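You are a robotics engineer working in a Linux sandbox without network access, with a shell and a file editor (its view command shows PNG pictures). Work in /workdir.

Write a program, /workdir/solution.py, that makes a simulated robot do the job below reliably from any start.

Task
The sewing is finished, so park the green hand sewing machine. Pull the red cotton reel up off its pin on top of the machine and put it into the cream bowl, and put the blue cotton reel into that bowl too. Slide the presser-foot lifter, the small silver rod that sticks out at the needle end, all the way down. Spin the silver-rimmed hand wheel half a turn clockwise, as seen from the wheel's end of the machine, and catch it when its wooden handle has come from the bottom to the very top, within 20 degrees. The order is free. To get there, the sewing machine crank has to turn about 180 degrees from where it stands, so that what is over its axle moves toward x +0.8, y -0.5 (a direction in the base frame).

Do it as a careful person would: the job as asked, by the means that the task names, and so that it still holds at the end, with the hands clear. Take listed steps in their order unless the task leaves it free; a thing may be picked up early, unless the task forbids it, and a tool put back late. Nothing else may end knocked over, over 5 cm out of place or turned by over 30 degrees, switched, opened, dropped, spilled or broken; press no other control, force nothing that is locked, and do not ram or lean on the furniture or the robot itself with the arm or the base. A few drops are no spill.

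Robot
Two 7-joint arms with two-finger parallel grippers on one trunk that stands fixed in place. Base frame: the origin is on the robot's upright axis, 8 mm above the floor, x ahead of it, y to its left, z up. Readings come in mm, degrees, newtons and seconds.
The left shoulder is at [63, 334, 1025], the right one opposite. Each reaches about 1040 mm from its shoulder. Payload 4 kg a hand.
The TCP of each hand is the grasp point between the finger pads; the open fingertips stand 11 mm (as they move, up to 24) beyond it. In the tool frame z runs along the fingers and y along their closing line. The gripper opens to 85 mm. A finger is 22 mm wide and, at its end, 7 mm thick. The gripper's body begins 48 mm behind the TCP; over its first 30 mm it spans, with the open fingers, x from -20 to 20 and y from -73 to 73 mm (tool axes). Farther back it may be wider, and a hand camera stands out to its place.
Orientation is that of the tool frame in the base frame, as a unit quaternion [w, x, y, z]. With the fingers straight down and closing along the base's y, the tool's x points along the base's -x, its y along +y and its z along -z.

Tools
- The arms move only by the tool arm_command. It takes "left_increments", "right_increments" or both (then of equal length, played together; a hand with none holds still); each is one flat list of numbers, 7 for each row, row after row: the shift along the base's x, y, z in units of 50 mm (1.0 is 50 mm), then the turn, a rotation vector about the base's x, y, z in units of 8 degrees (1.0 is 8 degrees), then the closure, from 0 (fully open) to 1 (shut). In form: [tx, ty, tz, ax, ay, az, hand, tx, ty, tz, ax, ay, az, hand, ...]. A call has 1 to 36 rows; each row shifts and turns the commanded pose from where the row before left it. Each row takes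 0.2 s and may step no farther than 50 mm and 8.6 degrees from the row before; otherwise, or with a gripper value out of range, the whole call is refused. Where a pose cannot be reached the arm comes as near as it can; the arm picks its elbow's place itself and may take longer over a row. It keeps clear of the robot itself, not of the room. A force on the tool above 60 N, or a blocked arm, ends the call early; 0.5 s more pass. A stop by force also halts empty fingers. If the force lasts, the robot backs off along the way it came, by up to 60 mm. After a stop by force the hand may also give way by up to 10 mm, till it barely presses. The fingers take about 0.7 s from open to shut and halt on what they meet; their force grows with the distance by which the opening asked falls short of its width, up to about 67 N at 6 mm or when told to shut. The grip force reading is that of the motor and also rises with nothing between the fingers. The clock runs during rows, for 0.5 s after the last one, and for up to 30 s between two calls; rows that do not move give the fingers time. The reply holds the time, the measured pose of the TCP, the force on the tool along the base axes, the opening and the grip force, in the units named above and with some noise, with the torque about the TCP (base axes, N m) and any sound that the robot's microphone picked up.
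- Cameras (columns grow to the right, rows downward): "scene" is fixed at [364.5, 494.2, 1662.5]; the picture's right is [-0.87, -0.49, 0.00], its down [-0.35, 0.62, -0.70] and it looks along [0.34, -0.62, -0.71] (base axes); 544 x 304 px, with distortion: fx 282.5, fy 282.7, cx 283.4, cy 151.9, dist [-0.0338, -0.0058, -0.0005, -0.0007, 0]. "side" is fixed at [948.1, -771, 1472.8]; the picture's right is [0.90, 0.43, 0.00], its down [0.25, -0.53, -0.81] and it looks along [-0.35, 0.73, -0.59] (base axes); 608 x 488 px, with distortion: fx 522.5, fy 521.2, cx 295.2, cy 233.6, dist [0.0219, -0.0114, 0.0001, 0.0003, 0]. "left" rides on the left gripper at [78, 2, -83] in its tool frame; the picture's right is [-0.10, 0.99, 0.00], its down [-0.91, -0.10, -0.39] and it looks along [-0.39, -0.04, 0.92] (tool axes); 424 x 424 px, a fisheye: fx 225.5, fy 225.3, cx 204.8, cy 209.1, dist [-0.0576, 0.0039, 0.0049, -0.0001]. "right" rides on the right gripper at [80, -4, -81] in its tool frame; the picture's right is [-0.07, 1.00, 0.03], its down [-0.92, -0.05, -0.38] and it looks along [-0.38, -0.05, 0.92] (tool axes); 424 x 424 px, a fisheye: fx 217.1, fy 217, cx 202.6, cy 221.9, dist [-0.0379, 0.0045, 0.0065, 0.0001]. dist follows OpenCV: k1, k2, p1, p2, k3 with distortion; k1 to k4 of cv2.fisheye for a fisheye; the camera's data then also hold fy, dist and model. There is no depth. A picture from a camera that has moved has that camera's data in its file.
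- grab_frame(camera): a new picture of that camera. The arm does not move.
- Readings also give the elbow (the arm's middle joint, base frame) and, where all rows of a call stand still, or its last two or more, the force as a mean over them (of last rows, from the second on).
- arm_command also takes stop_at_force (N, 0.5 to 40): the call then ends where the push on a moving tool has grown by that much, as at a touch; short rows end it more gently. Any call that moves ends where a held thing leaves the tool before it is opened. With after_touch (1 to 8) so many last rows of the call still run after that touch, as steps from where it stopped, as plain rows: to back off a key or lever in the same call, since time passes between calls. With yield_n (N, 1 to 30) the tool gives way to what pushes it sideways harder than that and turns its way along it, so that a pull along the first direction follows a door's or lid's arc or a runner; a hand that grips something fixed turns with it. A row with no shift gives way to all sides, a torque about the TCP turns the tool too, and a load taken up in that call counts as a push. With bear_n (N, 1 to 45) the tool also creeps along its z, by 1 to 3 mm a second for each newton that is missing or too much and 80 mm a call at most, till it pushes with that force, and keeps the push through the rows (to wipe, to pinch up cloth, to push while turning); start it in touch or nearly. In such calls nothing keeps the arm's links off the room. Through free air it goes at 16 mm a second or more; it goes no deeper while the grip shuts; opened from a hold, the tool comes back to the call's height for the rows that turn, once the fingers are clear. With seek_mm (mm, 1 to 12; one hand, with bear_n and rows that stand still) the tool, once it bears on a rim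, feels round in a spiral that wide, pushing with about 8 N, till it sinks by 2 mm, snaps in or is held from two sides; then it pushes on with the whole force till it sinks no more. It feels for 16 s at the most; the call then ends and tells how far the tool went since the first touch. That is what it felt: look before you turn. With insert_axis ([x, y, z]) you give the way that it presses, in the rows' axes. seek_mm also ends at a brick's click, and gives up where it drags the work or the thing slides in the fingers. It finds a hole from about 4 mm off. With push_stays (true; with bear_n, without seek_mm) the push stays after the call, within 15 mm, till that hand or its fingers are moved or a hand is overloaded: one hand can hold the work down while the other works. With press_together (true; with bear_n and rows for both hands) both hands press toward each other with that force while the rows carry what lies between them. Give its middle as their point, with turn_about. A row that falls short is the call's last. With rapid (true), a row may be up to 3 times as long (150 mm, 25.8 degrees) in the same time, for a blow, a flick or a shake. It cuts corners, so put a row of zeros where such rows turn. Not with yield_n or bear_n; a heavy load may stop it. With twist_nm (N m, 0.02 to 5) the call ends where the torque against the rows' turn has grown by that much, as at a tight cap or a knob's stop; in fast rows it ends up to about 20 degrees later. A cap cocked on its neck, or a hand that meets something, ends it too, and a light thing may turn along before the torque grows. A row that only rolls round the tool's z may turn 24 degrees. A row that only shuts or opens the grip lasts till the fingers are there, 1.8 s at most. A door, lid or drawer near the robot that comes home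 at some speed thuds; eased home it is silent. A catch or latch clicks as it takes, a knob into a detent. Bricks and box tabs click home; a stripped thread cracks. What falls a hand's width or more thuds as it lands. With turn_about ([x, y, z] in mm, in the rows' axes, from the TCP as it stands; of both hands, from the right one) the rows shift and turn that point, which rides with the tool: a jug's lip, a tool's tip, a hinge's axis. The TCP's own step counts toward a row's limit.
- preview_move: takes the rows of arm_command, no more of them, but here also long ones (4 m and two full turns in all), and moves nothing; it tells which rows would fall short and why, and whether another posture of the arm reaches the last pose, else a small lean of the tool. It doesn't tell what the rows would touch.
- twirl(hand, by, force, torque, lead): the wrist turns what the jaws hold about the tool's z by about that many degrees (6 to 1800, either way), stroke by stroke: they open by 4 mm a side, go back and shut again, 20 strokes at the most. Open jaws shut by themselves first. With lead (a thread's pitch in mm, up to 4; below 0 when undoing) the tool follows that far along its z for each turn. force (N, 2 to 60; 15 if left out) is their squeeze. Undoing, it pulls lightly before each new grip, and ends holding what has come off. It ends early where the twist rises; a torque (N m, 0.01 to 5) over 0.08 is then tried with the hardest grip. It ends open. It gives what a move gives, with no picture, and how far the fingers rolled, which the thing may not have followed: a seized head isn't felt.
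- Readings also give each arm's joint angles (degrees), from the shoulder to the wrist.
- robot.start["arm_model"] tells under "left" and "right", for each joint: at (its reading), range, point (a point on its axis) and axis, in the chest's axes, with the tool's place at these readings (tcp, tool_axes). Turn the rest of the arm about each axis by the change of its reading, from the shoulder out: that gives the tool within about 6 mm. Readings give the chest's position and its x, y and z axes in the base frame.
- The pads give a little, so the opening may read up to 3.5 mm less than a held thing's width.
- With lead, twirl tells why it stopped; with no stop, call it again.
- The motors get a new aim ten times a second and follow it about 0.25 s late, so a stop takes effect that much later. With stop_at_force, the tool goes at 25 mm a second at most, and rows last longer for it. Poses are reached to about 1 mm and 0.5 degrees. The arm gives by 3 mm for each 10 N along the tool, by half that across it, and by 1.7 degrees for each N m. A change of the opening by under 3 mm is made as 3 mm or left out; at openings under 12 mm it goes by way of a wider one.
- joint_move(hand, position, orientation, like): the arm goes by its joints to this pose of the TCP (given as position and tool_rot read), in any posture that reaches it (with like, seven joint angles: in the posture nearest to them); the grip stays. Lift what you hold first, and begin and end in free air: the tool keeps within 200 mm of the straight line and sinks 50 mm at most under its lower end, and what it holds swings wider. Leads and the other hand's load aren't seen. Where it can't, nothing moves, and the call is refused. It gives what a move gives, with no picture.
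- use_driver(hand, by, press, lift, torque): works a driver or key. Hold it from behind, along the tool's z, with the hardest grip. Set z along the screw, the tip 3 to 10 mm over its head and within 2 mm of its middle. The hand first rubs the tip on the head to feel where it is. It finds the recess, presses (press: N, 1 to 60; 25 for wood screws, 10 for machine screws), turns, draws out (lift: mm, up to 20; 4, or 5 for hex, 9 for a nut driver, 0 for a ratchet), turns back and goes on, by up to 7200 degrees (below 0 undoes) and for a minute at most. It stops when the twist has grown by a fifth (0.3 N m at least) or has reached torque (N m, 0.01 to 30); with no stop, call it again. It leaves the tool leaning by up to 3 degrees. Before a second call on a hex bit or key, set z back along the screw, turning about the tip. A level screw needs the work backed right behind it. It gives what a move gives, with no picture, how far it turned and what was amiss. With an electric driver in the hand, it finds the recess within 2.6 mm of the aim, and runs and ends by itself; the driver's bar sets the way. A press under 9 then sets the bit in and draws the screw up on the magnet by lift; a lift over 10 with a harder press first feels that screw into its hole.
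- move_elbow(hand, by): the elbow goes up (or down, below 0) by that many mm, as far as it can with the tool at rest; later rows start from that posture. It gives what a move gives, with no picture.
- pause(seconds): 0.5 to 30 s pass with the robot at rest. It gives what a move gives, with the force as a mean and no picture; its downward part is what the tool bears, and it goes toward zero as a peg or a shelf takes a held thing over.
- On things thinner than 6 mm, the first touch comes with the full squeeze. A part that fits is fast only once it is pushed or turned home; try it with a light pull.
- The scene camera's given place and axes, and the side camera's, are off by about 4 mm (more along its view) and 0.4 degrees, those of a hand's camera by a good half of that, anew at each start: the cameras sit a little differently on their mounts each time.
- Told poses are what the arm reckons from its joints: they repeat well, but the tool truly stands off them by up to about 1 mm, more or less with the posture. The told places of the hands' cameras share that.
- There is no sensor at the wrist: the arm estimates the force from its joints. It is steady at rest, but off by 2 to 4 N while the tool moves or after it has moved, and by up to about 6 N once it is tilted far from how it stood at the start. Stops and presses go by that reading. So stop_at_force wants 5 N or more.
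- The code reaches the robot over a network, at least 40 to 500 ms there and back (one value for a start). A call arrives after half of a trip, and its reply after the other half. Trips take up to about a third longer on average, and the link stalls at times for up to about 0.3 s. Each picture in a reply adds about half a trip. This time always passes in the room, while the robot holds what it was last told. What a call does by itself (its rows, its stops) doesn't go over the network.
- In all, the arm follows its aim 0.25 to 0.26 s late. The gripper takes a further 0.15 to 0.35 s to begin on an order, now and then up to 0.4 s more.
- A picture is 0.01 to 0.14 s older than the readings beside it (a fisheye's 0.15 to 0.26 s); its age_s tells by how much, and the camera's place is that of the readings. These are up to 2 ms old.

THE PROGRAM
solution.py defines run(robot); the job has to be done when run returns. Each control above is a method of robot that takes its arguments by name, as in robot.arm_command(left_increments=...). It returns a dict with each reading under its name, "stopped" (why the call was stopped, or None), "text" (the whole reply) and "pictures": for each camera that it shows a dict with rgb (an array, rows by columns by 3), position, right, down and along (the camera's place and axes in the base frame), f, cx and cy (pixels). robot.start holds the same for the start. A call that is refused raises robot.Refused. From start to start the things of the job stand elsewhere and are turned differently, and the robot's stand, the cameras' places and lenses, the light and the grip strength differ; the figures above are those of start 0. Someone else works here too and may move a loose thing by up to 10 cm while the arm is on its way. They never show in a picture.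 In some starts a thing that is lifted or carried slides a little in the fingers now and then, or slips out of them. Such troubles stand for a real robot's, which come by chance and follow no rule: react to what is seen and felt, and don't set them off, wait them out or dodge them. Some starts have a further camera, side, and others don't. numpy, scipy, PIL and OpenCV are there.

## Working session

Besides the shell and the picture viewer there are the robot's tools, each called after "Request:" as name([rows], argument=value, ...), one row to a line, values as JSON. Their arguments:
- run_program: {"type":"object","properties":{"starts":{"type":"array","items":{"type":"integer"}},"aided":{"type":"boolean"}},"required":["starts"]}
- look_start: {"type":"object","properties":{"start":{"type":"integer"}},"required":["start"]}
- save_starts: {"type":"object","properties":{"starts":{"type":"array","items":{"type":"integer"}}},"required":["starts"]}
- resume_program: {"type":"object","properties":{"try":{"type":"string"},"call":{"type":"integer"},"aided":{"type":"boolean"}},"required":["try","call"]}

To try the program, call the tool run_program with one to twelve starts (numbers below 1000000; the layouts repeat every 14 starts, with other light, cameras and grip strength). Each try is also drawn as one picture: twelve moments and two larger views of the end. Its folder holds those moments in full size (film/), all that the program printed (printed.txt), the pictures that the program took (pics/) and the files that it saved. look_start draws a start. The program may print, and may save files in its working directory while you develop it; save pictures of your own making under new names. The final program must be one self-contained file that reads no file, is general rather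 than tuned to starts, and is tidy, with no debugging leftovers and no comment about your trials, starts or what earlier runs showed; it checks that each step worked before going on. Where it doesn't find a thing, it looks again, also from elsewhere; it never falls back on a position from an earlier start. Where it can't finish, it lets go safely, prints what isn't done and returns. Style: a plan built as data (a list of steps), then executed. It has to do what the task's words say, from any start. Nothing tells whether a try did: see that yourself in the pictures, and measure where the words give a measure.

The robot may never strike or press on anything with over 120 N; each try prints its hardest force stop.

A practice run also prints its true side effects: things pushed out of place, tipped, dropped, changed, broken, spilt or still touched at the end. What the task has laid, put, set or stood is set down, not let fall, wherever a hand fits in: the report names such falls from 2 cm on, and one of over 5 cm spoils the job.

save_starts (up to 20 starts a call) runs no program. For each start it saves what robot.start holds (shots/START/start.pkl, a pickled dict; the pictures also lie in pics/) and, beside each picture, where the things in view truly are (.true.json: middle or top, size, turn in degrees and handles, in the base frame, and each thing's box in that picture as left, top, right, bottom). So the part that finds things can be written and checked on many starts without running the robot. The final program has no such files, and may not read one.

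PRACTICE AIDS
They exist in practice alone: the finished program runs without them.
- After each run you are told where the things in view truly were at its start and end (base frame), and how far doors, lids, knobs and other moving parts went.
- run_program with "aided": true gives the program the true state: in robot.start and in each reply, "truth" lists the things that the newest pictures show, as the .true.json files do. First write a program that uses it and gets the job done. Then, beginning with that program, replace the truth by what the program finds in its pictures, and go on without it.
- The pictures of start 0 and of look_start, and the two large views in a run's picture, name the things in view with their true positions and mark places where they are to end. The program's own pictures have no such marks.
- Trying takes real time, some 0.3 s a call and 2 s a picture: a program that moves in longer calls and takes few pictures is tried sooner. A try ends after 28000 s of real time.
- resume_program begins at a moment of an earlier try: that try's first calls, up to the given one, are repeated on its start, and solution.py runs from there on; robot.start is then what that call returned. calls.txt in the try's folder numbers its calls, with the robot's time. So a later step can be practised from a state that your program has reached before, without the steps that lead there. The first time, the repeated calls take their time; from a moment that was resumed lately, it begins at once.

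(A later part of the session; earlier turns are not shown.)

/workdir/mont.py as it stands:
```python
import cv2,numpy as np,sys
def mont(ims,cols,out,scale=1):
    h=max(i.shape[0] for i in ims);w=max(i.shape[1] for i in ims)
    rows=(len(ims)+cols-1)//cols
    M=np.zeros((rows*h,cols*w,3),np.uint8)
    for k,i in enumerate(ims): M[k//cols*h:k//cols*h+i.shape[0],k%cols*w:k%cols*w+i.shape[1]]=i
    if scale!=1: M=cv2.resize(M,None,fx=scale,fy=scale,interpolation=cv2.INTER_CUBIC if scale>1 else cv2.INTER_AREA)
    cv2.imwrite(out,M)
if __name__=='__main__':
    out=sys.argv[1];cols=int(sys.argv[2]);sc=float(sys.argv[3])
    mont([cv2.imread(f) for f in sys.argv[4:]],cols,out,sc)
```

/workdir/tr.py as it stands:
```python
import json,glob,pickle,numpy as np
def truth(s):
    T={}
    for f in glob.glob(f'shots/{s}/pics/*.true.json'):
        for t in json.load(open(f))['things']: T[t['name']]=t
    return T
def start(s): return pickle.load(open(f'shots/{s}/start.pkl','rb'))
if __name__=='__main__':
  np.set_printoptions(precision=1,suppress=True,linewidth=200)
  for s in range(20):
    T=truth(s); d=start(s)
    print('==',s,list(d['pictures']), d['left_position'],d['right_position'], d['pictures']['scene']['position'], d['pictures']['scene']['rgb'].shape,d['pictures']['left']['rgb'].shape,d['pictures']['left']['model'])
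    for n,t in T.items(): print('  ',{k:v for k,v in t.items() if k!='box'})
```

View /workdir/v/scene.png

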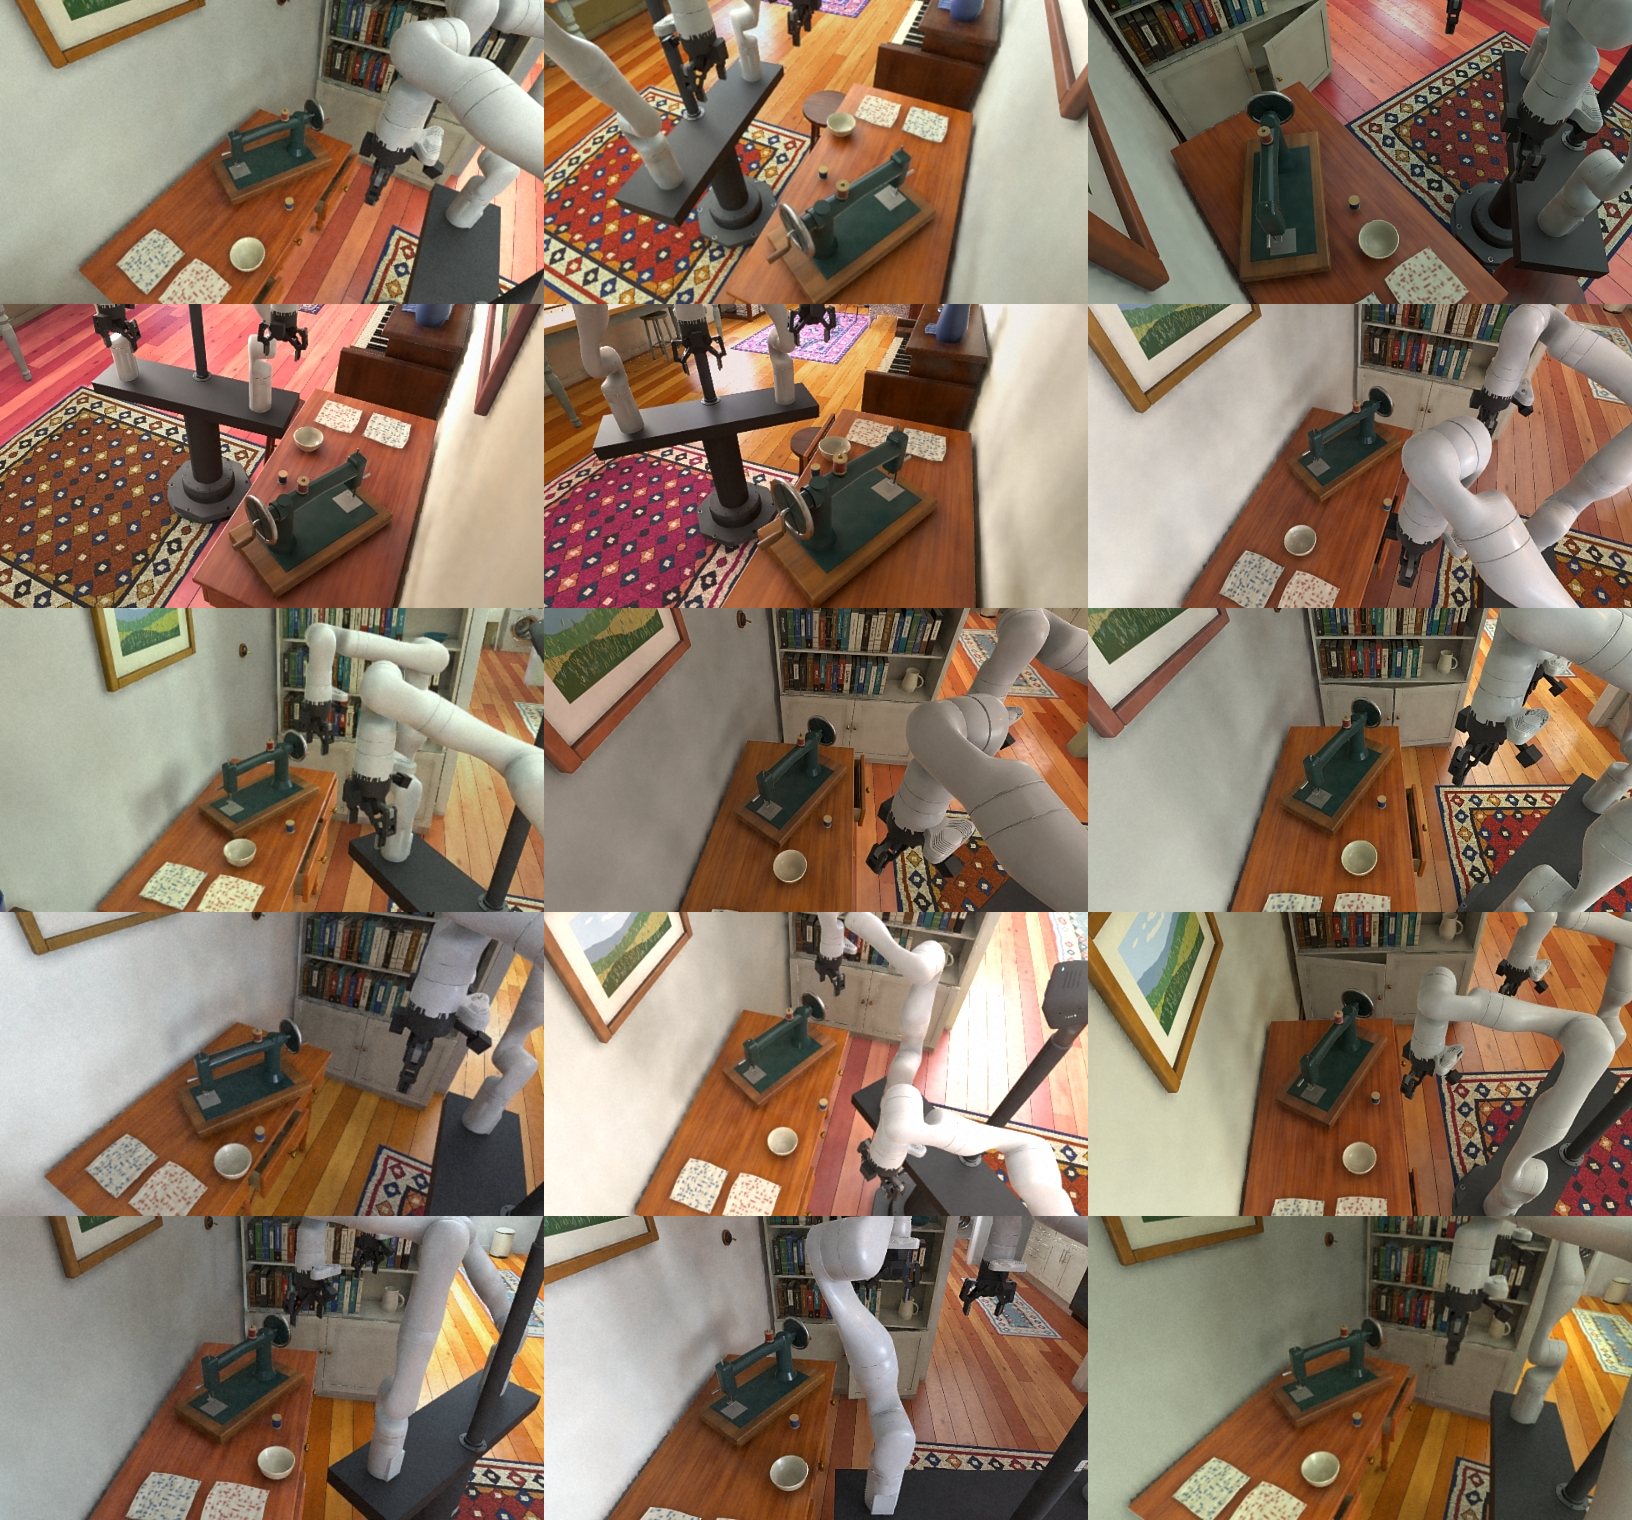

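View /workdir/v/side.png

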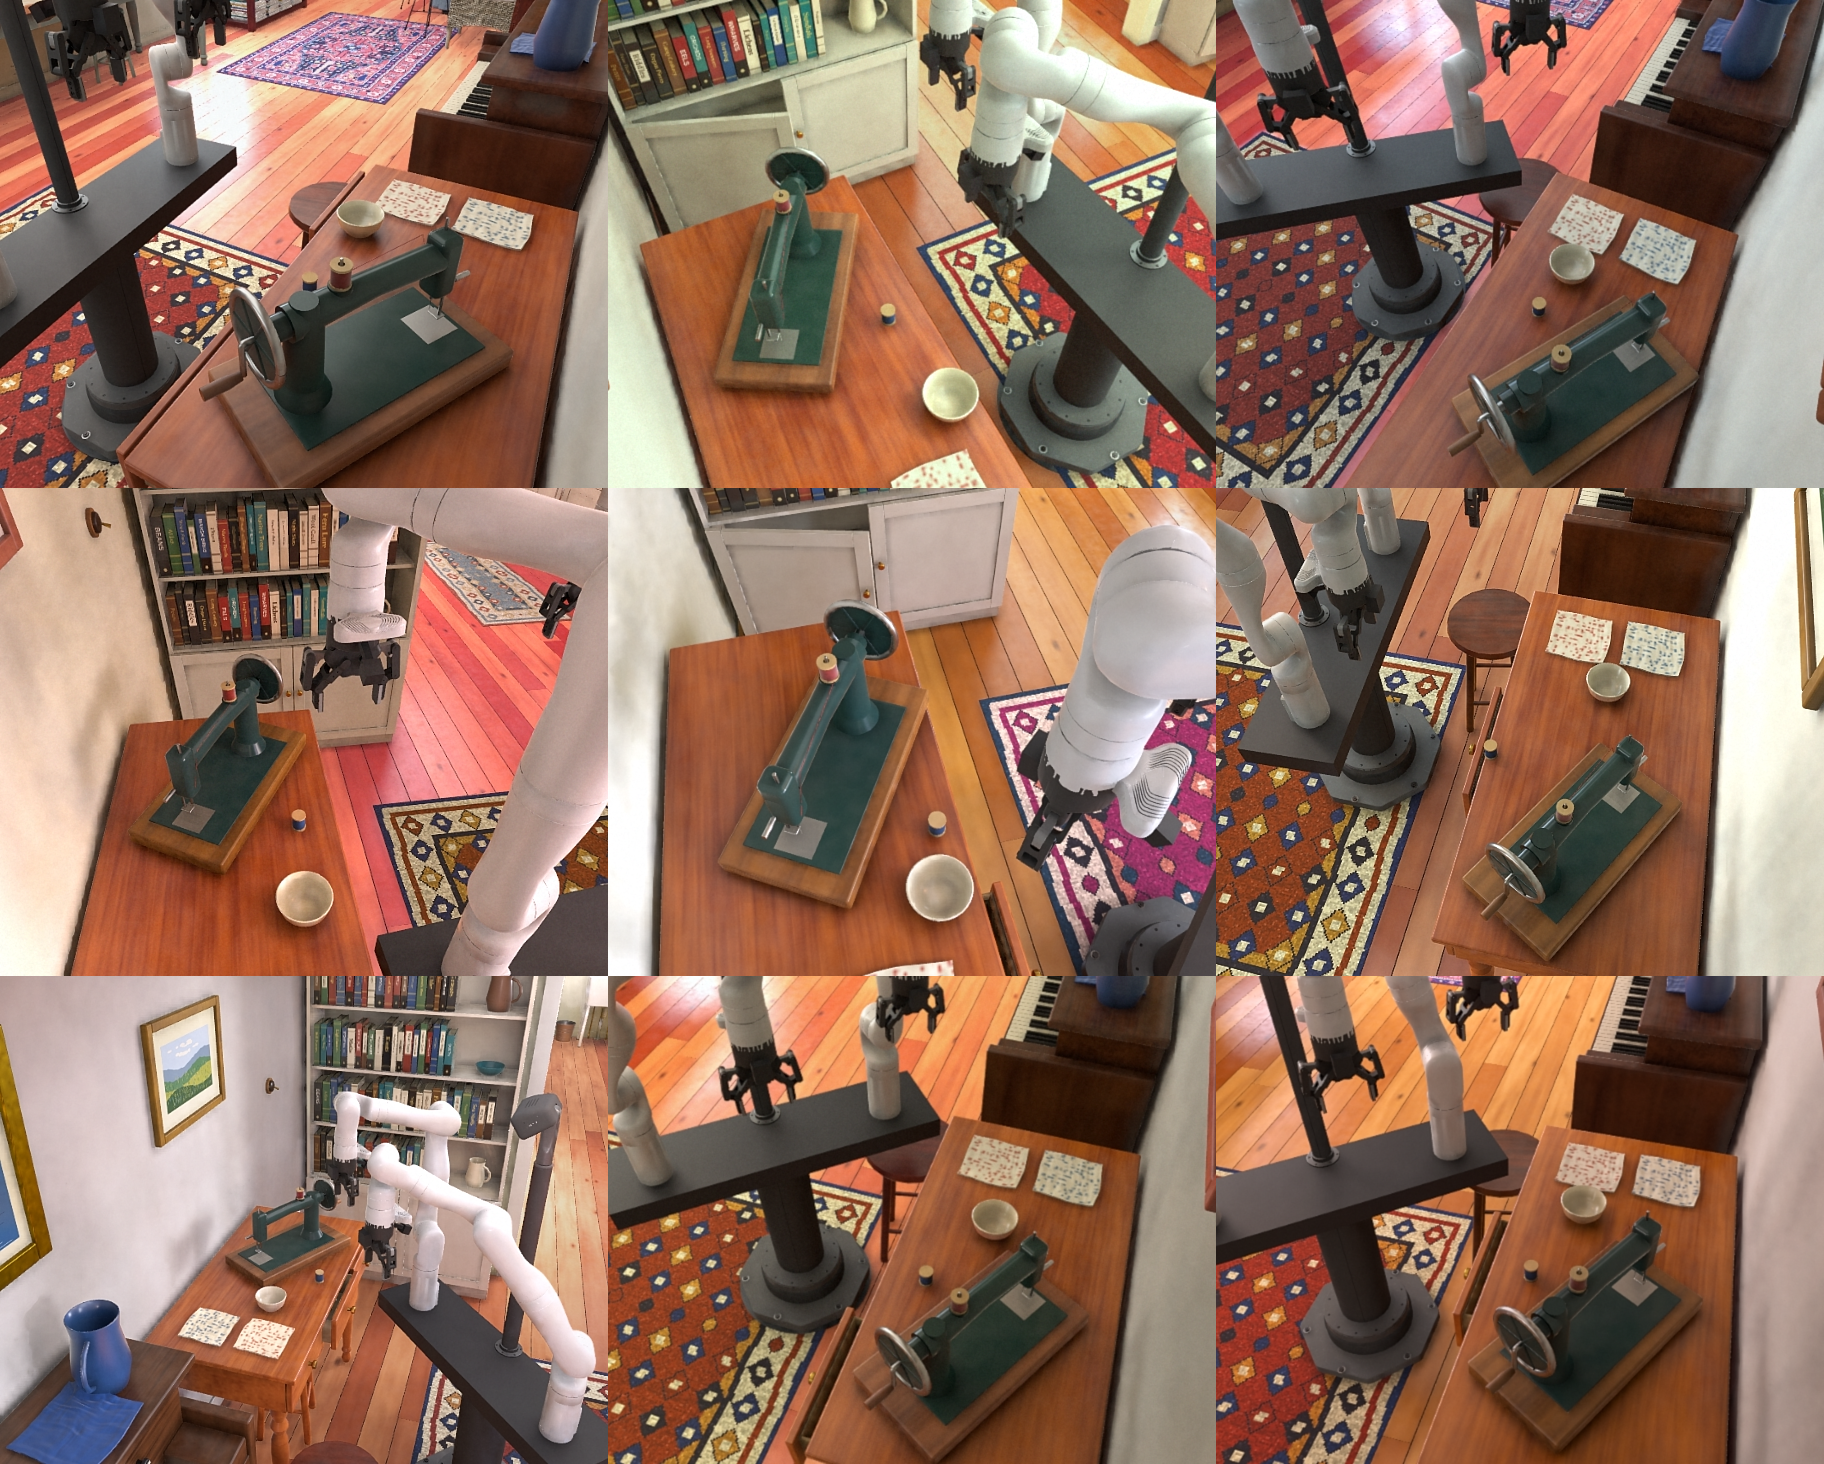

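View /workdir/v/side2.png

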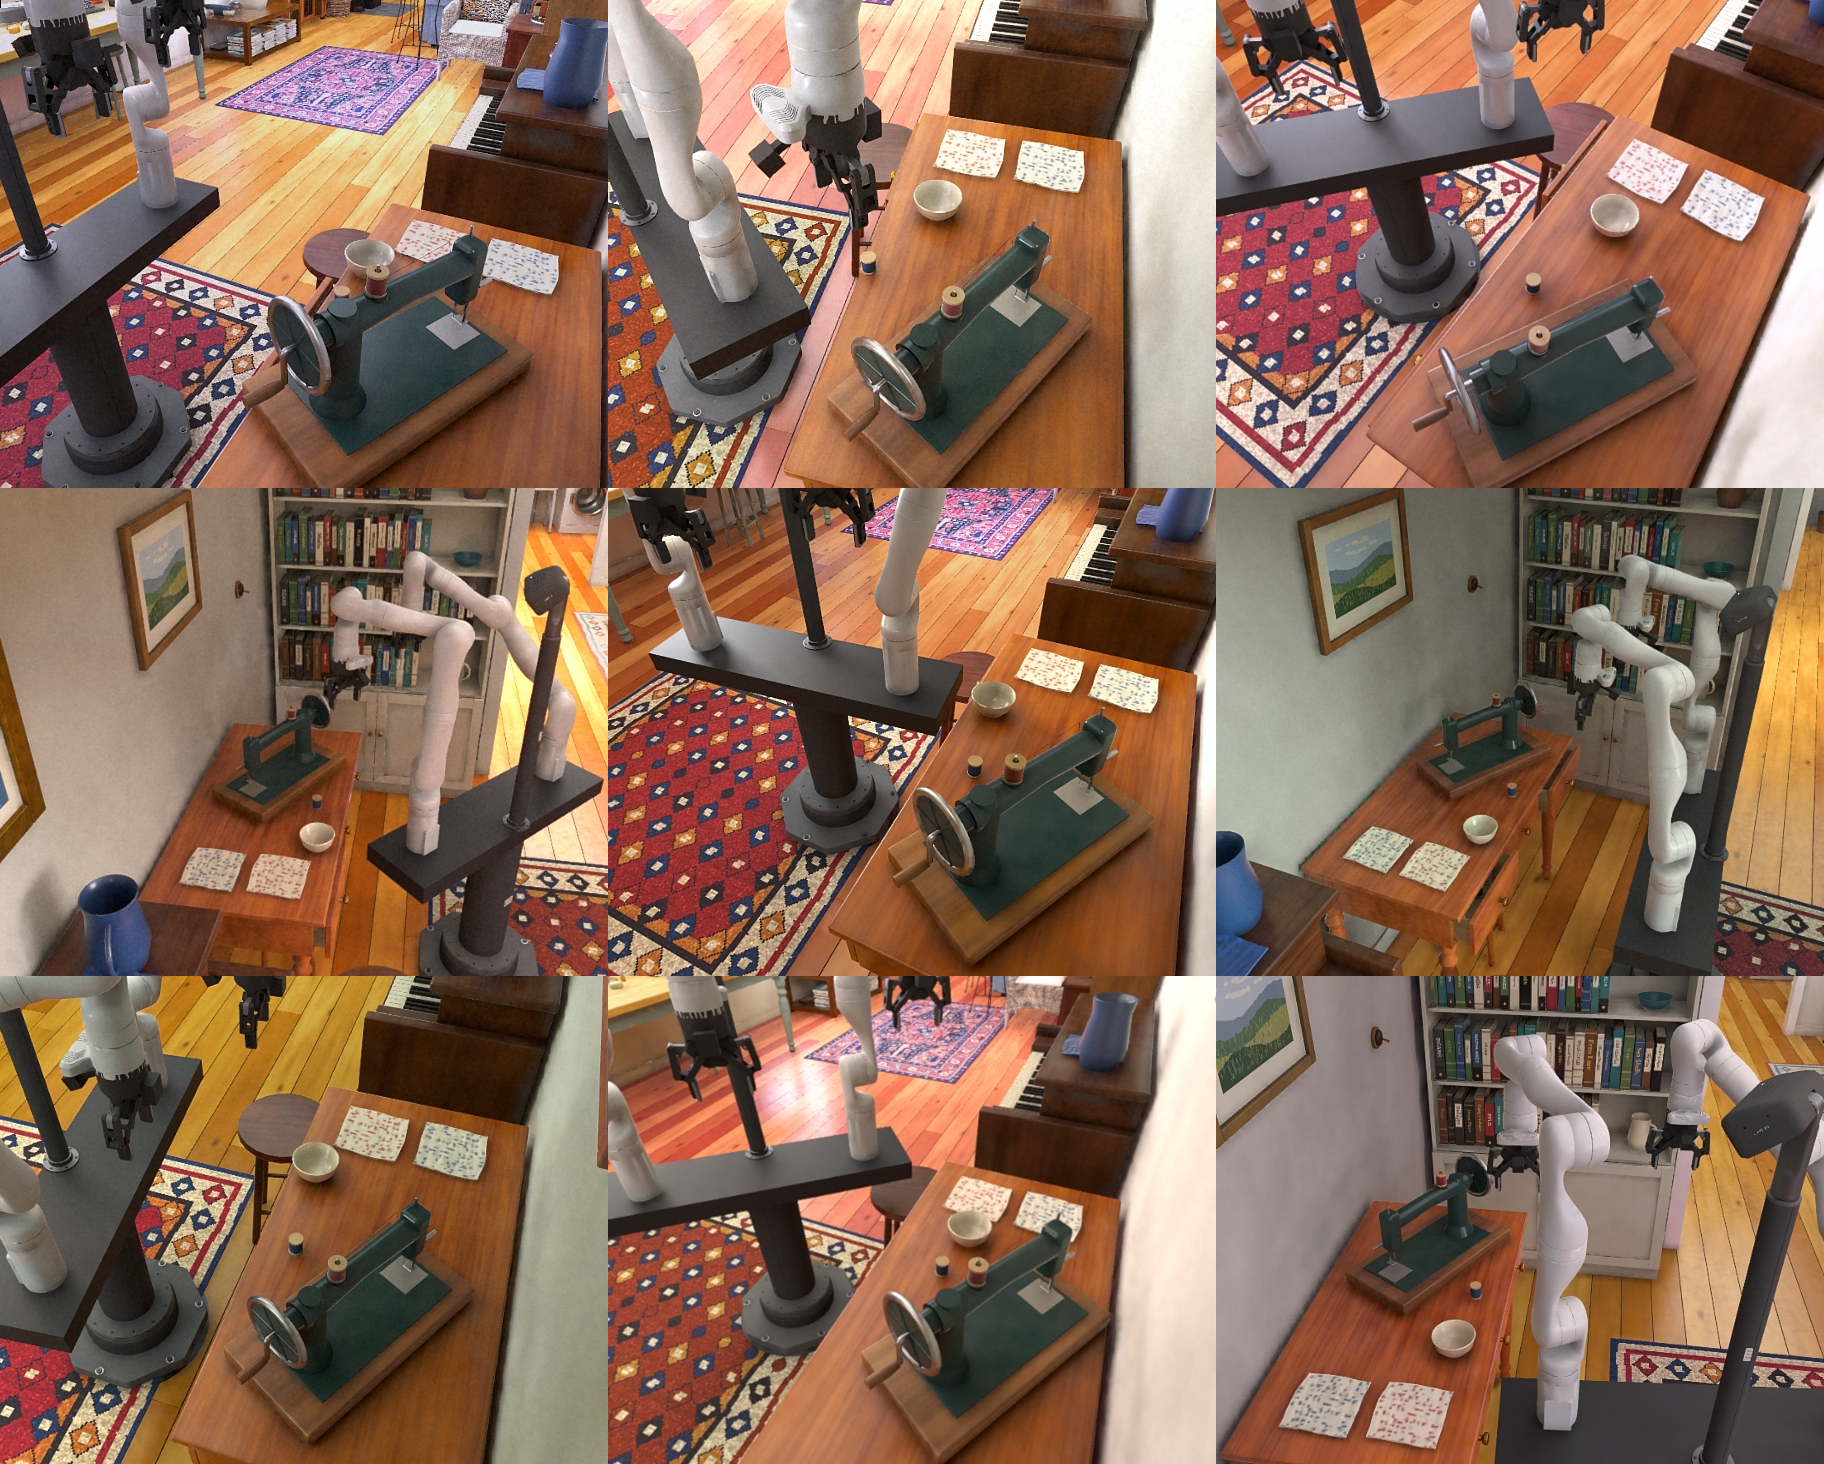

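```bash
cd /workdir; python3 -c "
import cv2
from mont import mont
a=cv2.imread('shots/0/pics/000_side.png')[190:490,180:530]
b=cv2.imread('shots/4/pics/000_side.png')[100:440,60:410]
c=cv2.imread('shots/11/pics/000_side.png')[188:488,170:520]
d=cv2.imread('shots/13/pics/000_side.png')[188:488,250:600]
mont([a,b,c,d],2,'v/z.png',2.4)
"
cat > mf.py <<'E'
from tr import *
np.set_printoptions(precision=0,suppress=True,linewidth=200)
def frame(T):
    p=np.array(T['sewing machine crank']['pivot']);r=np.array(T['reel of red machine thread']['centre'])
    h=np.array(T['sewing machine crank']['handles'][0]);l=np.array(T['presser foot lifter']['handles'][0])
    a=r-h;a[2]=0;a/=np.linalg.norm(a)
    R=np.array([a,np.cross([0,0,1],a),[0,0,1]]).T
    o=r.copy();o[2]=T['sugar basin']['foot_top_z'][0]
    return o,R
if __name__=='__main__':
  for s in range(14):
    T=truth(s);o,R=frame(T);f=lambda p:(np.array(p)-o)@R
    print(s,'yaw %.1f'%np.degrees(np.arctan2(R[1,0],R[0,0])),'piv',f(T['sewing machine crank']['pivot']),'h',f(T['sewing machine crank']['handles'][0]),'lift',f(T['presser foot lifter']['handles'][0]),f(T['presser foot lifter']['centre']),'bowl',f(T['sugar basin']['centre']),'blue',f(T['cotton reel']['centre']),'Ls',f([63,334,1025]),'Rs',f([63,-334,1025]))
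    for n in ('hand sewing machine','needle bar'):
        if n in T: print('   ',n,f(T[n]['centre']))
E
python3 mf.py
```

```text
0 yaw 57.5 piv [-122.    0.  205.] h [-193.    0.  145.] lift [249. -15. 150.] [227. -14. 122.] bowl [316. 337.  26.] blue [ 98. 219.  21.] Ls [115. 915. 274.] Rs [-448.  555.  274.]
1 yaw 54.5 piv [-122.    0.  205.] h [-193.    0.  145.] lift [251. -15. 150.] [227. -14. 122.] bowl [297. 355.  26.] blue [106. 216.  21.] Ls [215. 920. 267.] Rs [-329.  532.  267.]
2 yaw 108.4 piv [-122.   -0.  205.] h [-193.    0.  145.] lift [250. -15. 150.] [227. -14. 122.] bowl [237. 256.  26.] blue [107. 207.  21.] Ls [255. 783. 272.] Rs [-379.  994.  272.]
3 yaw 144.9 piv [-122.   -0.  204.] h [-193.   -0.  144.] lift [250. -15. 149.] [228. -13. 121.] bowl [295. 302.  25.] blue [107. 212.  21.] Ls [294. 613. 272.] Rs [ -90. 1159.  272.]
4 yaw 109.0 piv [-123.   -0.  205.] h [-194.   -0.  145.] lift [250. -15. 150.] [227. -13. 121.] bowl [223. 253.  25.] blue [106. 215.  21.] Ls [342. 723. 267.] Rs [-290.  940.  267.]
5 yaw 57.2 piv [-122.   -0.  205.] h [-194.    0.  145.] lift [249. -14. 150.] [227. -13. 122.] bowl [442. 215.  25.] blue [105. 301.  21.] Ls [ 453. 1091.  260.] Rs [-108.  730.  260.]
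6 yaw 16.8 piv [-122.    0.  205.] h [-193.   -0.  145.] lift [249. -15. 150.] [227. -13. 122.] bowl [333. 218.  26.] blue [ 98. 218.  21.] Ls [  88. 1178.  256.] Rs [-105.  539.  256.]
7 yaw 108.8 piv [-121.    0.  205.] h [-192.    0.  145.] lift [251. -14. 150.] [228. -12. 122.] bowl [331. 203.  26.] blue [106. 199.  21.] Ls [442. 738. 269.] Rs [-191.  953.  269.]
8 yaw 110.3 piv [-121.    0.  205.] h [-193.   -0.  145.] lift [250. -15. 150.] [227. -14. 122.] bowl [325. 245.  26.] blue [ 95. 199.  21.] Ls [284. 688. 256.] Rs [-343.  920.  256.]
9 yaw 59.9 piv [-122.   -0.  205.] h [-193.   -0.  145.] lift [250. -14. 150.] [227. -13. 122.] bowl [231. 267.  26.] blue [109. 209.  21.] Ls [-23. 866. 267.] Rs [-601.  531.  267.]
10 yaw 12.9 piv [-122.    0.  205.] h [-193.   -0.  145.] lift [250. -14. 149.] [228. -13. 121.] bowl [324. 305.  25.] blue [ 94. 290.  21.] Ls [  31. 1122.  262.] Rs [-118.  471.  262.]
    hand sewing machine [ 59.  -0. 141.]
    needle bar [208.   8. 110.]
11 yaw 101.9 piv [-122.   -1.  205.] h [-193.   -0.  145.] lift [250. -14. 150.] [228. -14. 122.] bowl [350. 270.  26.] blue [106. 205.  21.] Ls [278. 730. 273.] Rs [-375.  869.  273.]
12 yaw 103.5 piv [-122.   -1.  204.] h [-193.    0.  144.] lift [250. -14. 149.] [227. -12. 121.] bowl [258. 325.  25.] blue [103. 197.  21.] Ls [ 28. 554. 261.] Rs [-622.  709.  261.]
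    needle bar [208.   8. 110.]
13 yaw 144.3 piv [-122.   -0.  205.] h [-193.   -0.  145.] lift [250. -14. 149.] [227. -11. 121.] bowl [273. 338.  25.] blue [ 99. 194.  21.] Ls [153. 572. 265.] Rs [-237. 1115.  265.]
```

View /workdir/v/z.png

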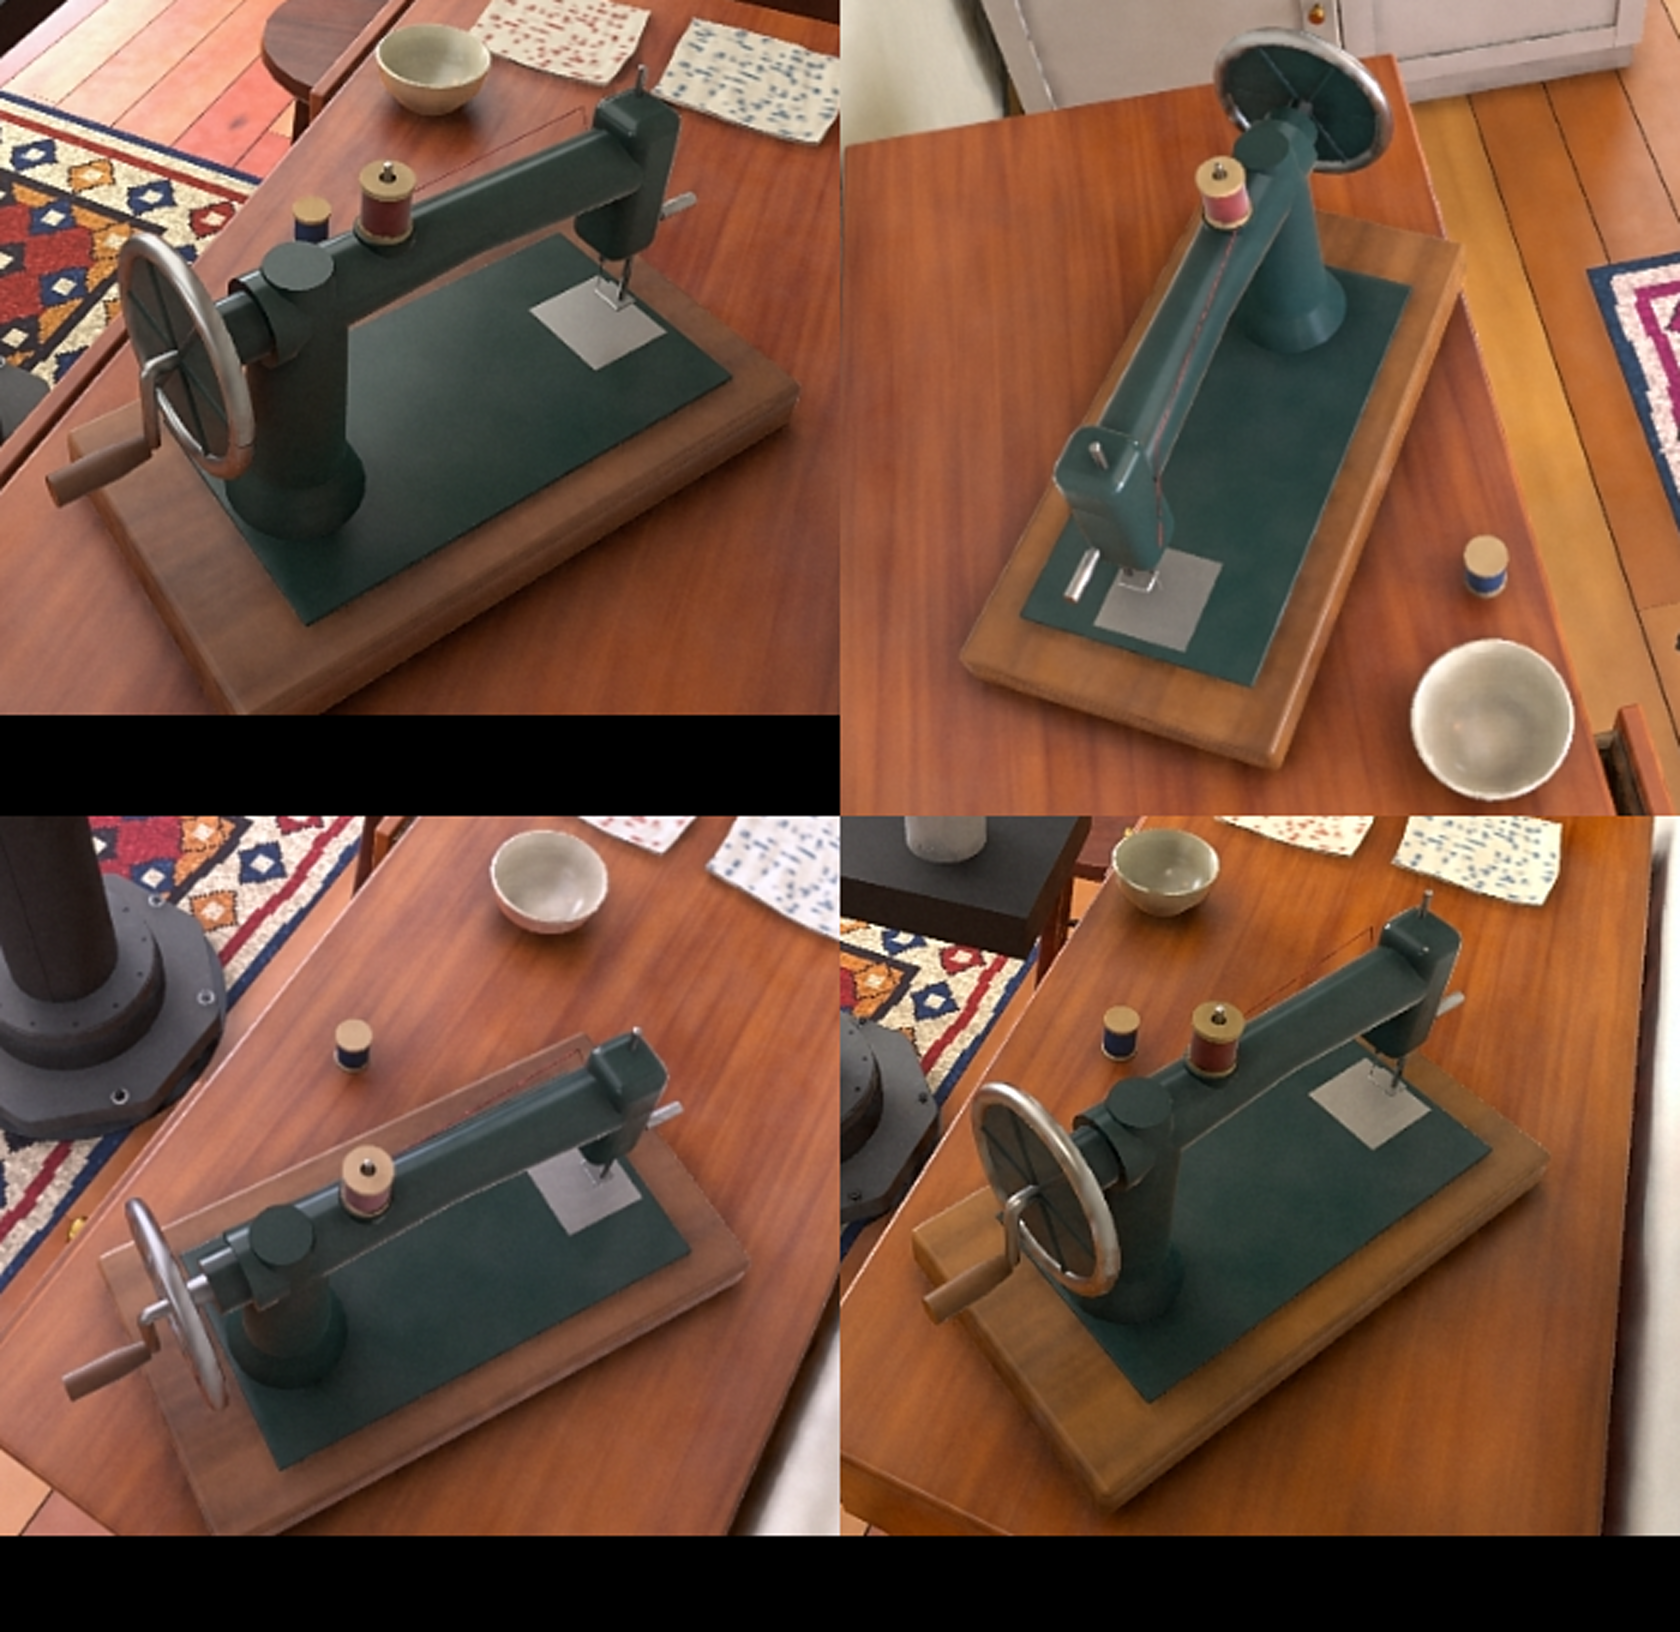

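Request:
save_starts(starts=[20,21,22,23,24,25,26,27,28,29,30,31,32,33,34,35,36,37,38,39])

```text
shots/20: start.pkl, pics/000_scene.true.json, pics/000_right.true.json, pics/000_left.true.json, pics/000_side.true.json
shots/21: start.pkl, pics/000_scene.true.json, pics/000_right.true.json, pics/000_left.true.json, pics/000_side.true.json
shots/22: start.pkl, pics/000_scene.true.json, pics/000_right.true.json, pics/000_left.true.json, pics/000_side.true.json
shots/23: start.pkl, pics/000_scene.true.json, pics/000_right.true.json, pics/000_left.true.json, pics/000_side.true.json
shots/24: start.pkl, pics/000_scene.true.json, pics/000_right.true.json, pics/000_left.true.json, pics/000_side.true.json
shots/25: start.pkl, pics/000_scene.true.json, pics/000_right.true.json, pics/000_left.true.json, pics/000_side.true.json
shots/26: start.pkl, pics/000_scene.true.json, pics/000_right.true.json, pics/000_left.true.json, pics/000_side.true.json
shots/27: start.pkl, pics/000_scene.true.json, pics/000_right.true.json, pics/000_left.true.json, pics/000_side.true.json
shots/28: start.pkl, pics/000_scene.true.json, pics/000_right.true.json, pics/000_left.true.json, pics/000_side.true.json
shots/29: start.pkl, pics/000_scene.true.json, pics/000_right.true.json, pics/000_left.true.json, pics/000_side.true.json
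shots/30: start.pkl, pics/000_scene.true.json, pics/000_right.true.json, pics/000_left.true.json, pics/000_side.true.json
shots/31: start.pkl, pics/000_scene.true.json, pics/000_right.true.json, pics/000_left.true.json, pics/000_side.true.json
shots/32: start.pkl, pics/000_scene.true.json, pics/000_right.true.json, pics/000_left.true.json, pics/000_side.true.json
shots/33: start.pkl, pics/000_scene.true.json, pics/000_right.true.json, pics/000_left.true.json, pics/000_side.true.json
shots/34: start.pkl, pics/000_scene.true.json, pics/000_right.true.json, pics/000_left.true.json, pics/000_side.true.json
shots/35: start.pkl, pics/000_scene.true.json, pics/000_right.true.json, pics/000_left.true.json, pics/000_side.true.json
shots/36: start.pkl, pics/000_scene.true.json, pics/000_right.true.json, pics/000_left.true.json, pics/000_side.true.json
shots/37: start.pkl, pics/000_scene.true.json, pics/000_right.true.json, pics/000_left.true.json, pics/000_side.true.json
shots/38: start.pkl, pics/000_scene.true.json, pics/000_right.true.json, pics/000_left.true.json, pics/000_side.true.json
shots/39: start.pkl, pics/000_scene.true.json, pics/000_right.true.json, pics/000_left.true.json, pics/000_side.true.json
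```

Request:
save_starts(starts=[1000,1001,1002,1003,1004,1005,1006,50007,50008,50009,50010,50011,50012,900013,900014,900015,900016,900017,900018,900019])

```text
shots/1000: start.pkl, pics/000_scene.true.json, pics/000_right.true.json, pics/000_left.true.json, pics/000_side.true.json
shots/1001: start.pkl, pics/000_scene.true.json, pics/000_right.true.json, pics/000_left.true.json, pics/000_side.true.json
shots/1002: start.pkl, pics/000_scene.true.json, pics/000_right.true.json, pics/000_left.true.json, pics/000_side.true.json
shots/1003: start.pkl, pics/000_scene.true.json, pics/000_right.true.json, pics/000_left.true.json, pics/000_side.true.json
shots/1004: start.pkl, pics/000_scene.true.json, pics/000_right.true.json, pics/000_left.true.json, pics/000_side.true.json
shots/1005: start.pkl, pics/000_scene.true.json, pics/000_right.true.json, pics/000_left.true.json, pics/000_side.true.json
shots/1006: start.pkl, pics/000_scene.true.json, pics/000_right.true.json, pics/000_left.true.json, pics/000_side.true.json
shots/50007: start.pkl, pics/000_scene.true.json, pics/000_right.true.json, pics/000_left.true.json, pics/000_side.true.json
shots/50008: start.pkl, pics/000_scene.true.json, pics/000_right.true.json, pics/000_left.true.json, pics/000_side.true.json
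shots/50009: start.pkl, pics/000_scene.true.json, pics/000_right.true.json, pics/000_left.true.json, pics/000_side.true.json
shots/50010: start.pkl, pics/000_scene.true.json, pics/000_right.true.json, pics/000_left.true.json, pics/000_side.true.json
shots/50011: start.pkl, pics/000_scene.true.json, pics/000_right.true.json, pics/000_left.true.json, pics/000_side.true.json
shots/50012: start.pkl, pics/000_scene.true.json, pics/000_right.true.json, pics/000_left.true.json, pics/000_side.true.json
shots/900013: start.pkl, pics/000_scene.true.json, pics/000_right.true.json, pics/000_left.true.json, pics/000_side.true.json
shots/900014: start.pkl, pics/000_scene.true.json, pics/000_right.true.json, pics/000_left.true.json, pics/000_side.true.json
shots/900015: start.pkl, pics/000_scene.true.json, pics/000_right.true.json, pics/000_left.true.json, pics/000_side.true.json
shots/900016: start.pkl, pics/000_scene.true.json, pics/000_right.true.json, pics/000_left.true.json, pics/000_side.true.json
shots/900017: start.pkl, pics/000_scene.true.json, pics/000_right.true.json, pics/000_left.true.json, pics/000_side.true.json
shots/900018: start.pkl, pics/000_scene.true.json, pics/000_right.true.json, pics/000_left.true.json, pics/000_side.true.json
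shots/900019: start.pkl, pics/000_scene.true.json, pics/000_right.true.json, pics/000_left.true.json, pics/000_side.true.json
```

```bash
cd /workdir; cat > st.py <<'E'
from mf import *
import os
S=sorted(int(s) for s in os.listdir('shots'))
for s in S[20:]:
    T=truth(s);d=start(s)
    try:
        o,R=frame(T);f=lambda p:(np.array(p)-o)@R
        print(s,s%14,o,T['sewing machine crank']['now'],T['presser foot lifter']['now'],T['cotton reel']['size'],T['cotton reel']['tilt'],T['sugar basin']['size'],f(T['cotton reel']['centre']),'cam',f(d['pictures']['scene']['position']),round(d['pictures']['scene']['f']),d['left_tool_rot'][1],d['right_tool_rot'][1])
    except Exception as e: print(s,'missing',e)
E
python3 st.py; python3 mont.py v/h.png 4 1 $(for i in 2 3 5 6 10 13; do echo shots/$i/pics/000_left.png shots/$i/pics/000_right.png; done)
```

```text
20 6 [ 320. -819.  769.] 0.0 0.2 [32.0, 30.0, 42.0] 0 [110.0, 105.0, 51.0] [ 98. 218.  21.] cam [1069.  903.  915.] 401 0.0 0.0
21 7 [904. 154. 756.] 0.0 0.2 [32.0, 30.0, 42.0] 0 [110.0, 105.0, 51.0] [106. 199.  21.] cam [-359. -382.  736.] 282 -0.001 0.0
22 8 [807. 307. 769.] 0.0 0.2 [32.0, 30.0, 42.0] 0 [110.0, 105.0, 51.0] [ 95. 199.  21.] cam [661. 375. 909.] 293 0.0 0.0
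23 9 [824. -81. 758.] 0.0 0.2 [32.0, 30.0, 42.0] 0 [110.0, 105.0, 51.0] [109. 209.  21.] cam [ 396. 1176.  876.] 393 0.0 -0.001
24 10 [ 283. -767.  763.] 0.0 0.2 [32.0, 30.0, 42.0] 0 [110.0, 105.0, 51.0] [ 94. 290.  21.] cam [615. 774. 844.] 300 0.0 0.002
25 11 [835. 213. 752.] 0.0 0.2 [32.0, 30.0, 42.0] 0 [110.0, 105.0, 51.0] [106. 204.  21.] cam [694. 424. 897.] 267 -0.001 0.001
26 12 [608. 436. 764.] 0.0 0.2 [32.0, 30.0, 42.0] 0 [110.0, 105.0, 51.0] [103. 197.  21.] cam [538. 554. 890.] 260 0.0 0.001
27 13 [522. 709. 760.] 0.0 0.2 [32.0, 30.0, 42.0] 0 [110.0, 105.0, 51.0] [ 99. 194.  21.] cam [ 725. 1088.  995.] 409 0.0 -0.001
28 0 [ 772. -255.  751.] 0.0 0.2 [32.0, 30.0, 42.0] 0 [110.0, 105.0, 51.0] [ 98. 219.  21.] cam [317. 822. 889.] 285 0.001 0.0
29 1 [ 688. -375.  758.] 0.0 0.2 [32.0, 30.0, 42.0] 0 [110.0, 105.0, 51.0] [105. 217.  21.] cam [-310. -402.  806.] 303 -0.001 0.0
30 2 [886. 340. 753.] 0.0 0.2 [32.0, 30.0, 42.0] 0 [110.0, 105.0, 51.0] [107. 207.  21.] cam [604. 592. 776.] 298 0.0 -0.001
31 3 [656. 666. 753.] 0.0 0.2 [32.0, 30.0, 42.0] 0 [110.0, 105.0, 51.0] [107. 212.  21.] cam [-209. -276.  932.] 314 0.0 -0.001
32 4 [858. 246. 758.] 0.0 0.2 [32.0, 30.0, 42.0] 0 [110.0, 105.0, 51.0] [106. 215.  21.] cam [-637. -548.  835.] 413 0.0 -0.001
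33 5 [ 735. -638.  765.] 0.0 0.2 [32.0, 30.0, 42.0] 0 [110.0, 105.0, 51.0] [105. 301.  21.] cam [-540. -554. 1053.] 368 0.0 0.0
34 6 [ 319. -819.  769.] 0.0 0.2 [32.0, 30.0, 42.0] 0 [110.0, 105.0, 51.0] [100. 217.  21.] cam [ 841.  933. 1154.] 405 0.0 -0.001
35 7 [904. 154. 756.] 0.0 0.2 [32.0, 30.0, 42.0] 0 [110.0, 105.0, 51.0] [106. 199.  21.] cam [567. 434. 985.] 305 0.0 -0.001
36 8 [807. 307. 769.] 0.0 0.2 [32.0, 30.0, 42.0] 0 [110.0, 105.0, 51.0] [ 95. 199.  21.] cam [-495. -506. 1099.] 405 0.0 0.0
37 9 [824. -81. 758.] 0.0 0.2 [32.0, 30.0, 42.0] 0 [110.0, 105.0, 51.0] [109. 209.  21.] cam [-174. -384.  873.] 322 0.0 0.002
38 10 [ 283. -767.  763.] 0.0 0.2 [32.0, 30.0, 42.0] 0 [110.0, 105.0, 51.0] [ 94. 290.  21.] cam [903. 981. 912.] 401 0.0 -0.001
39 11 [835. 213. 752.] 0.0 0.2 [32.0, 30.0, 42.0] 0 [110.0, 105.0, 51.0] [106. 204.  21.] cam [ 527.  468. 1022.] 282 0.0 0.0
1000 6 [ 320. -819.  769.] 0.0 0.2 [32.0, 30.0, 42.0] 0 [110.0, 105.0, 51.0] [ 98. 218.  21.] cam [675. 695. 922.] 318 -0.001 0.0
1001 7 [904. 154. 756.] 0.0 0.2 [32.0, 30.0, 42.0] 0 [110.0, 105.0, 51.0] [106. 199.  21.] cam [617. 612. 872.] 286 0.0 -0.001
1002 8 [807. 307. 769.] 0.0 0.2 [32.0, 30.0, 42.0] 0 [110.0, 105.0, 51.0] [ 95. 199.  21.] cam [651. 499. 870.] 273 0.0 0.002
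1003 9 [824. -81. 758.] 0.0 0.2 [32.0, 30.0, 42.0] 0 [110.0, 105.0, 51.0] [109. 209.  21.] cam [261. 769. 883.] 322 0.0 0.0
1004 10 [ 283. -767.  763.] 0.0 0.2 [32.0, 30.0, 42.0] 0 [110.0, 105.0, 51.0] [ 94. 290.  21.] cam [ 619.  485. 1008.] 292 -0.001 0.0
1005 11 [835. 213. 752.] 0.0 0.2 [32.0, 30.0, 42.0] 0 [110.0, 105.0, 51.0] [106. 205.  21.] cam [728. 419. 868.] 284 0.001 0.0
1006 12 [608. 436. 764.] 0.0 0.2 [32.0, 30.0, 42.0] 0 [110.0, 105.0, 51.0] [103. 197.  21.] cam [440. 775. 780.] 283 0.0 0.001
50007 13 [522. 709. 760.] 0.0 0.2 [32.0, 30.0, 42.0] 0 [110.0, 105.0, 51.0] [ 99. 194.  21.] cam [ 861.  318. 1208.] 409 0.0 0.0
50008 0 [ 772. -255.  751.] 0.0 0.2 [32.0, 30.0, 42.0] 0 [110.0, 105.0, 51.0] [ 98. 219.  21.] cam [ 568. 1142.  929.] 402 0.0 0.0
50009 1 [ 688. -375.  758.] 0.0 0.2 [32.0, 30.0, 42.0] 0 [110.0, 105.0, 51.0] [105. 217.  21.] cam [-407. -381. 1265.] 394 -0.001 0.0
50010 2 [886. 340. 753.] 0.0 0.2 [32.0, 30.0, 42.0] 0 [110.0, 105.0, 51.0] [107. 207.  21.] cam [567. 523. 865.] 295 -0.004 0.0
50011 3 [656. 666. 753.] 0.0 0.2 [32.0, 30.0, 42.0] 0 [110.0, 105.0, 51.0] [108. 213.  21.] cam [653. 242. 955.] 319 0.001 0.001
50012 4 [858. 246. 758.] 0.0 0.2 [32.0, 30.0, 42.0] 0 [110.0, 105.0, 51.0] [106. 215.  21.] cam [-330. -369.  690.] 310 0.0 0.002
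900013 9 [824. -81. 758.] 0.0 0.2 [32.0, 30.0, 42.0] 0 [110.0, 105.0, 51.0] [109. 209.  21.] cam [478. 721. 773.] 294 -0.002 0.0
900014 10 [ 283. -767.  763.] 0.0 0.2 [32.0, 30.0, 42.0] 0 [110.0, 105.0, 51.0] [ 94. 290.  21.] cam [ 852.  546. 1294.] 389 0.002 -0.002
900015 11 [835. 213. 752.] 0.0 0.2 [32.0, 30.0, 42.0] 0 [110.0, 105.0, 51.0] [106. 204.  21.] cam [636. 789. 732.] 276 0.0 0.0
900016 12 [608. 436. 764.] 0.0 0.2 [32.0, 30.0, 42.0] 0 [110.0, 105.0, 51.0] [103. 197.  21.] cam [-577. -528. 1050.] 393 0.001 0.001
900017 13 [522. 709. 760.] 0.0 0.2 [32.0, 30.0, 42.0] 0 [110.0, 105.0, 51.0] [ 99. 194.  21.] cam [569. 919. 739.] 310 0.0 0.001
900018 0 [ 772. -255.  751.] 0.0 0.2 [32.0, 30.0, 42.0] 0 [110.0, 105.0, 51.0] [ 98. 219.  21.] cam [547. 518. 966.] 270 0.0 0.0
900019 1 [ 688. -375.  758.] 0.0 0.2 [32.0, 30.0, 42.0] 0 [110.0, 105.0, 51.0] [105. 217.  21.] cam [620. 699. 771.] 283 -0.001 0.001
```

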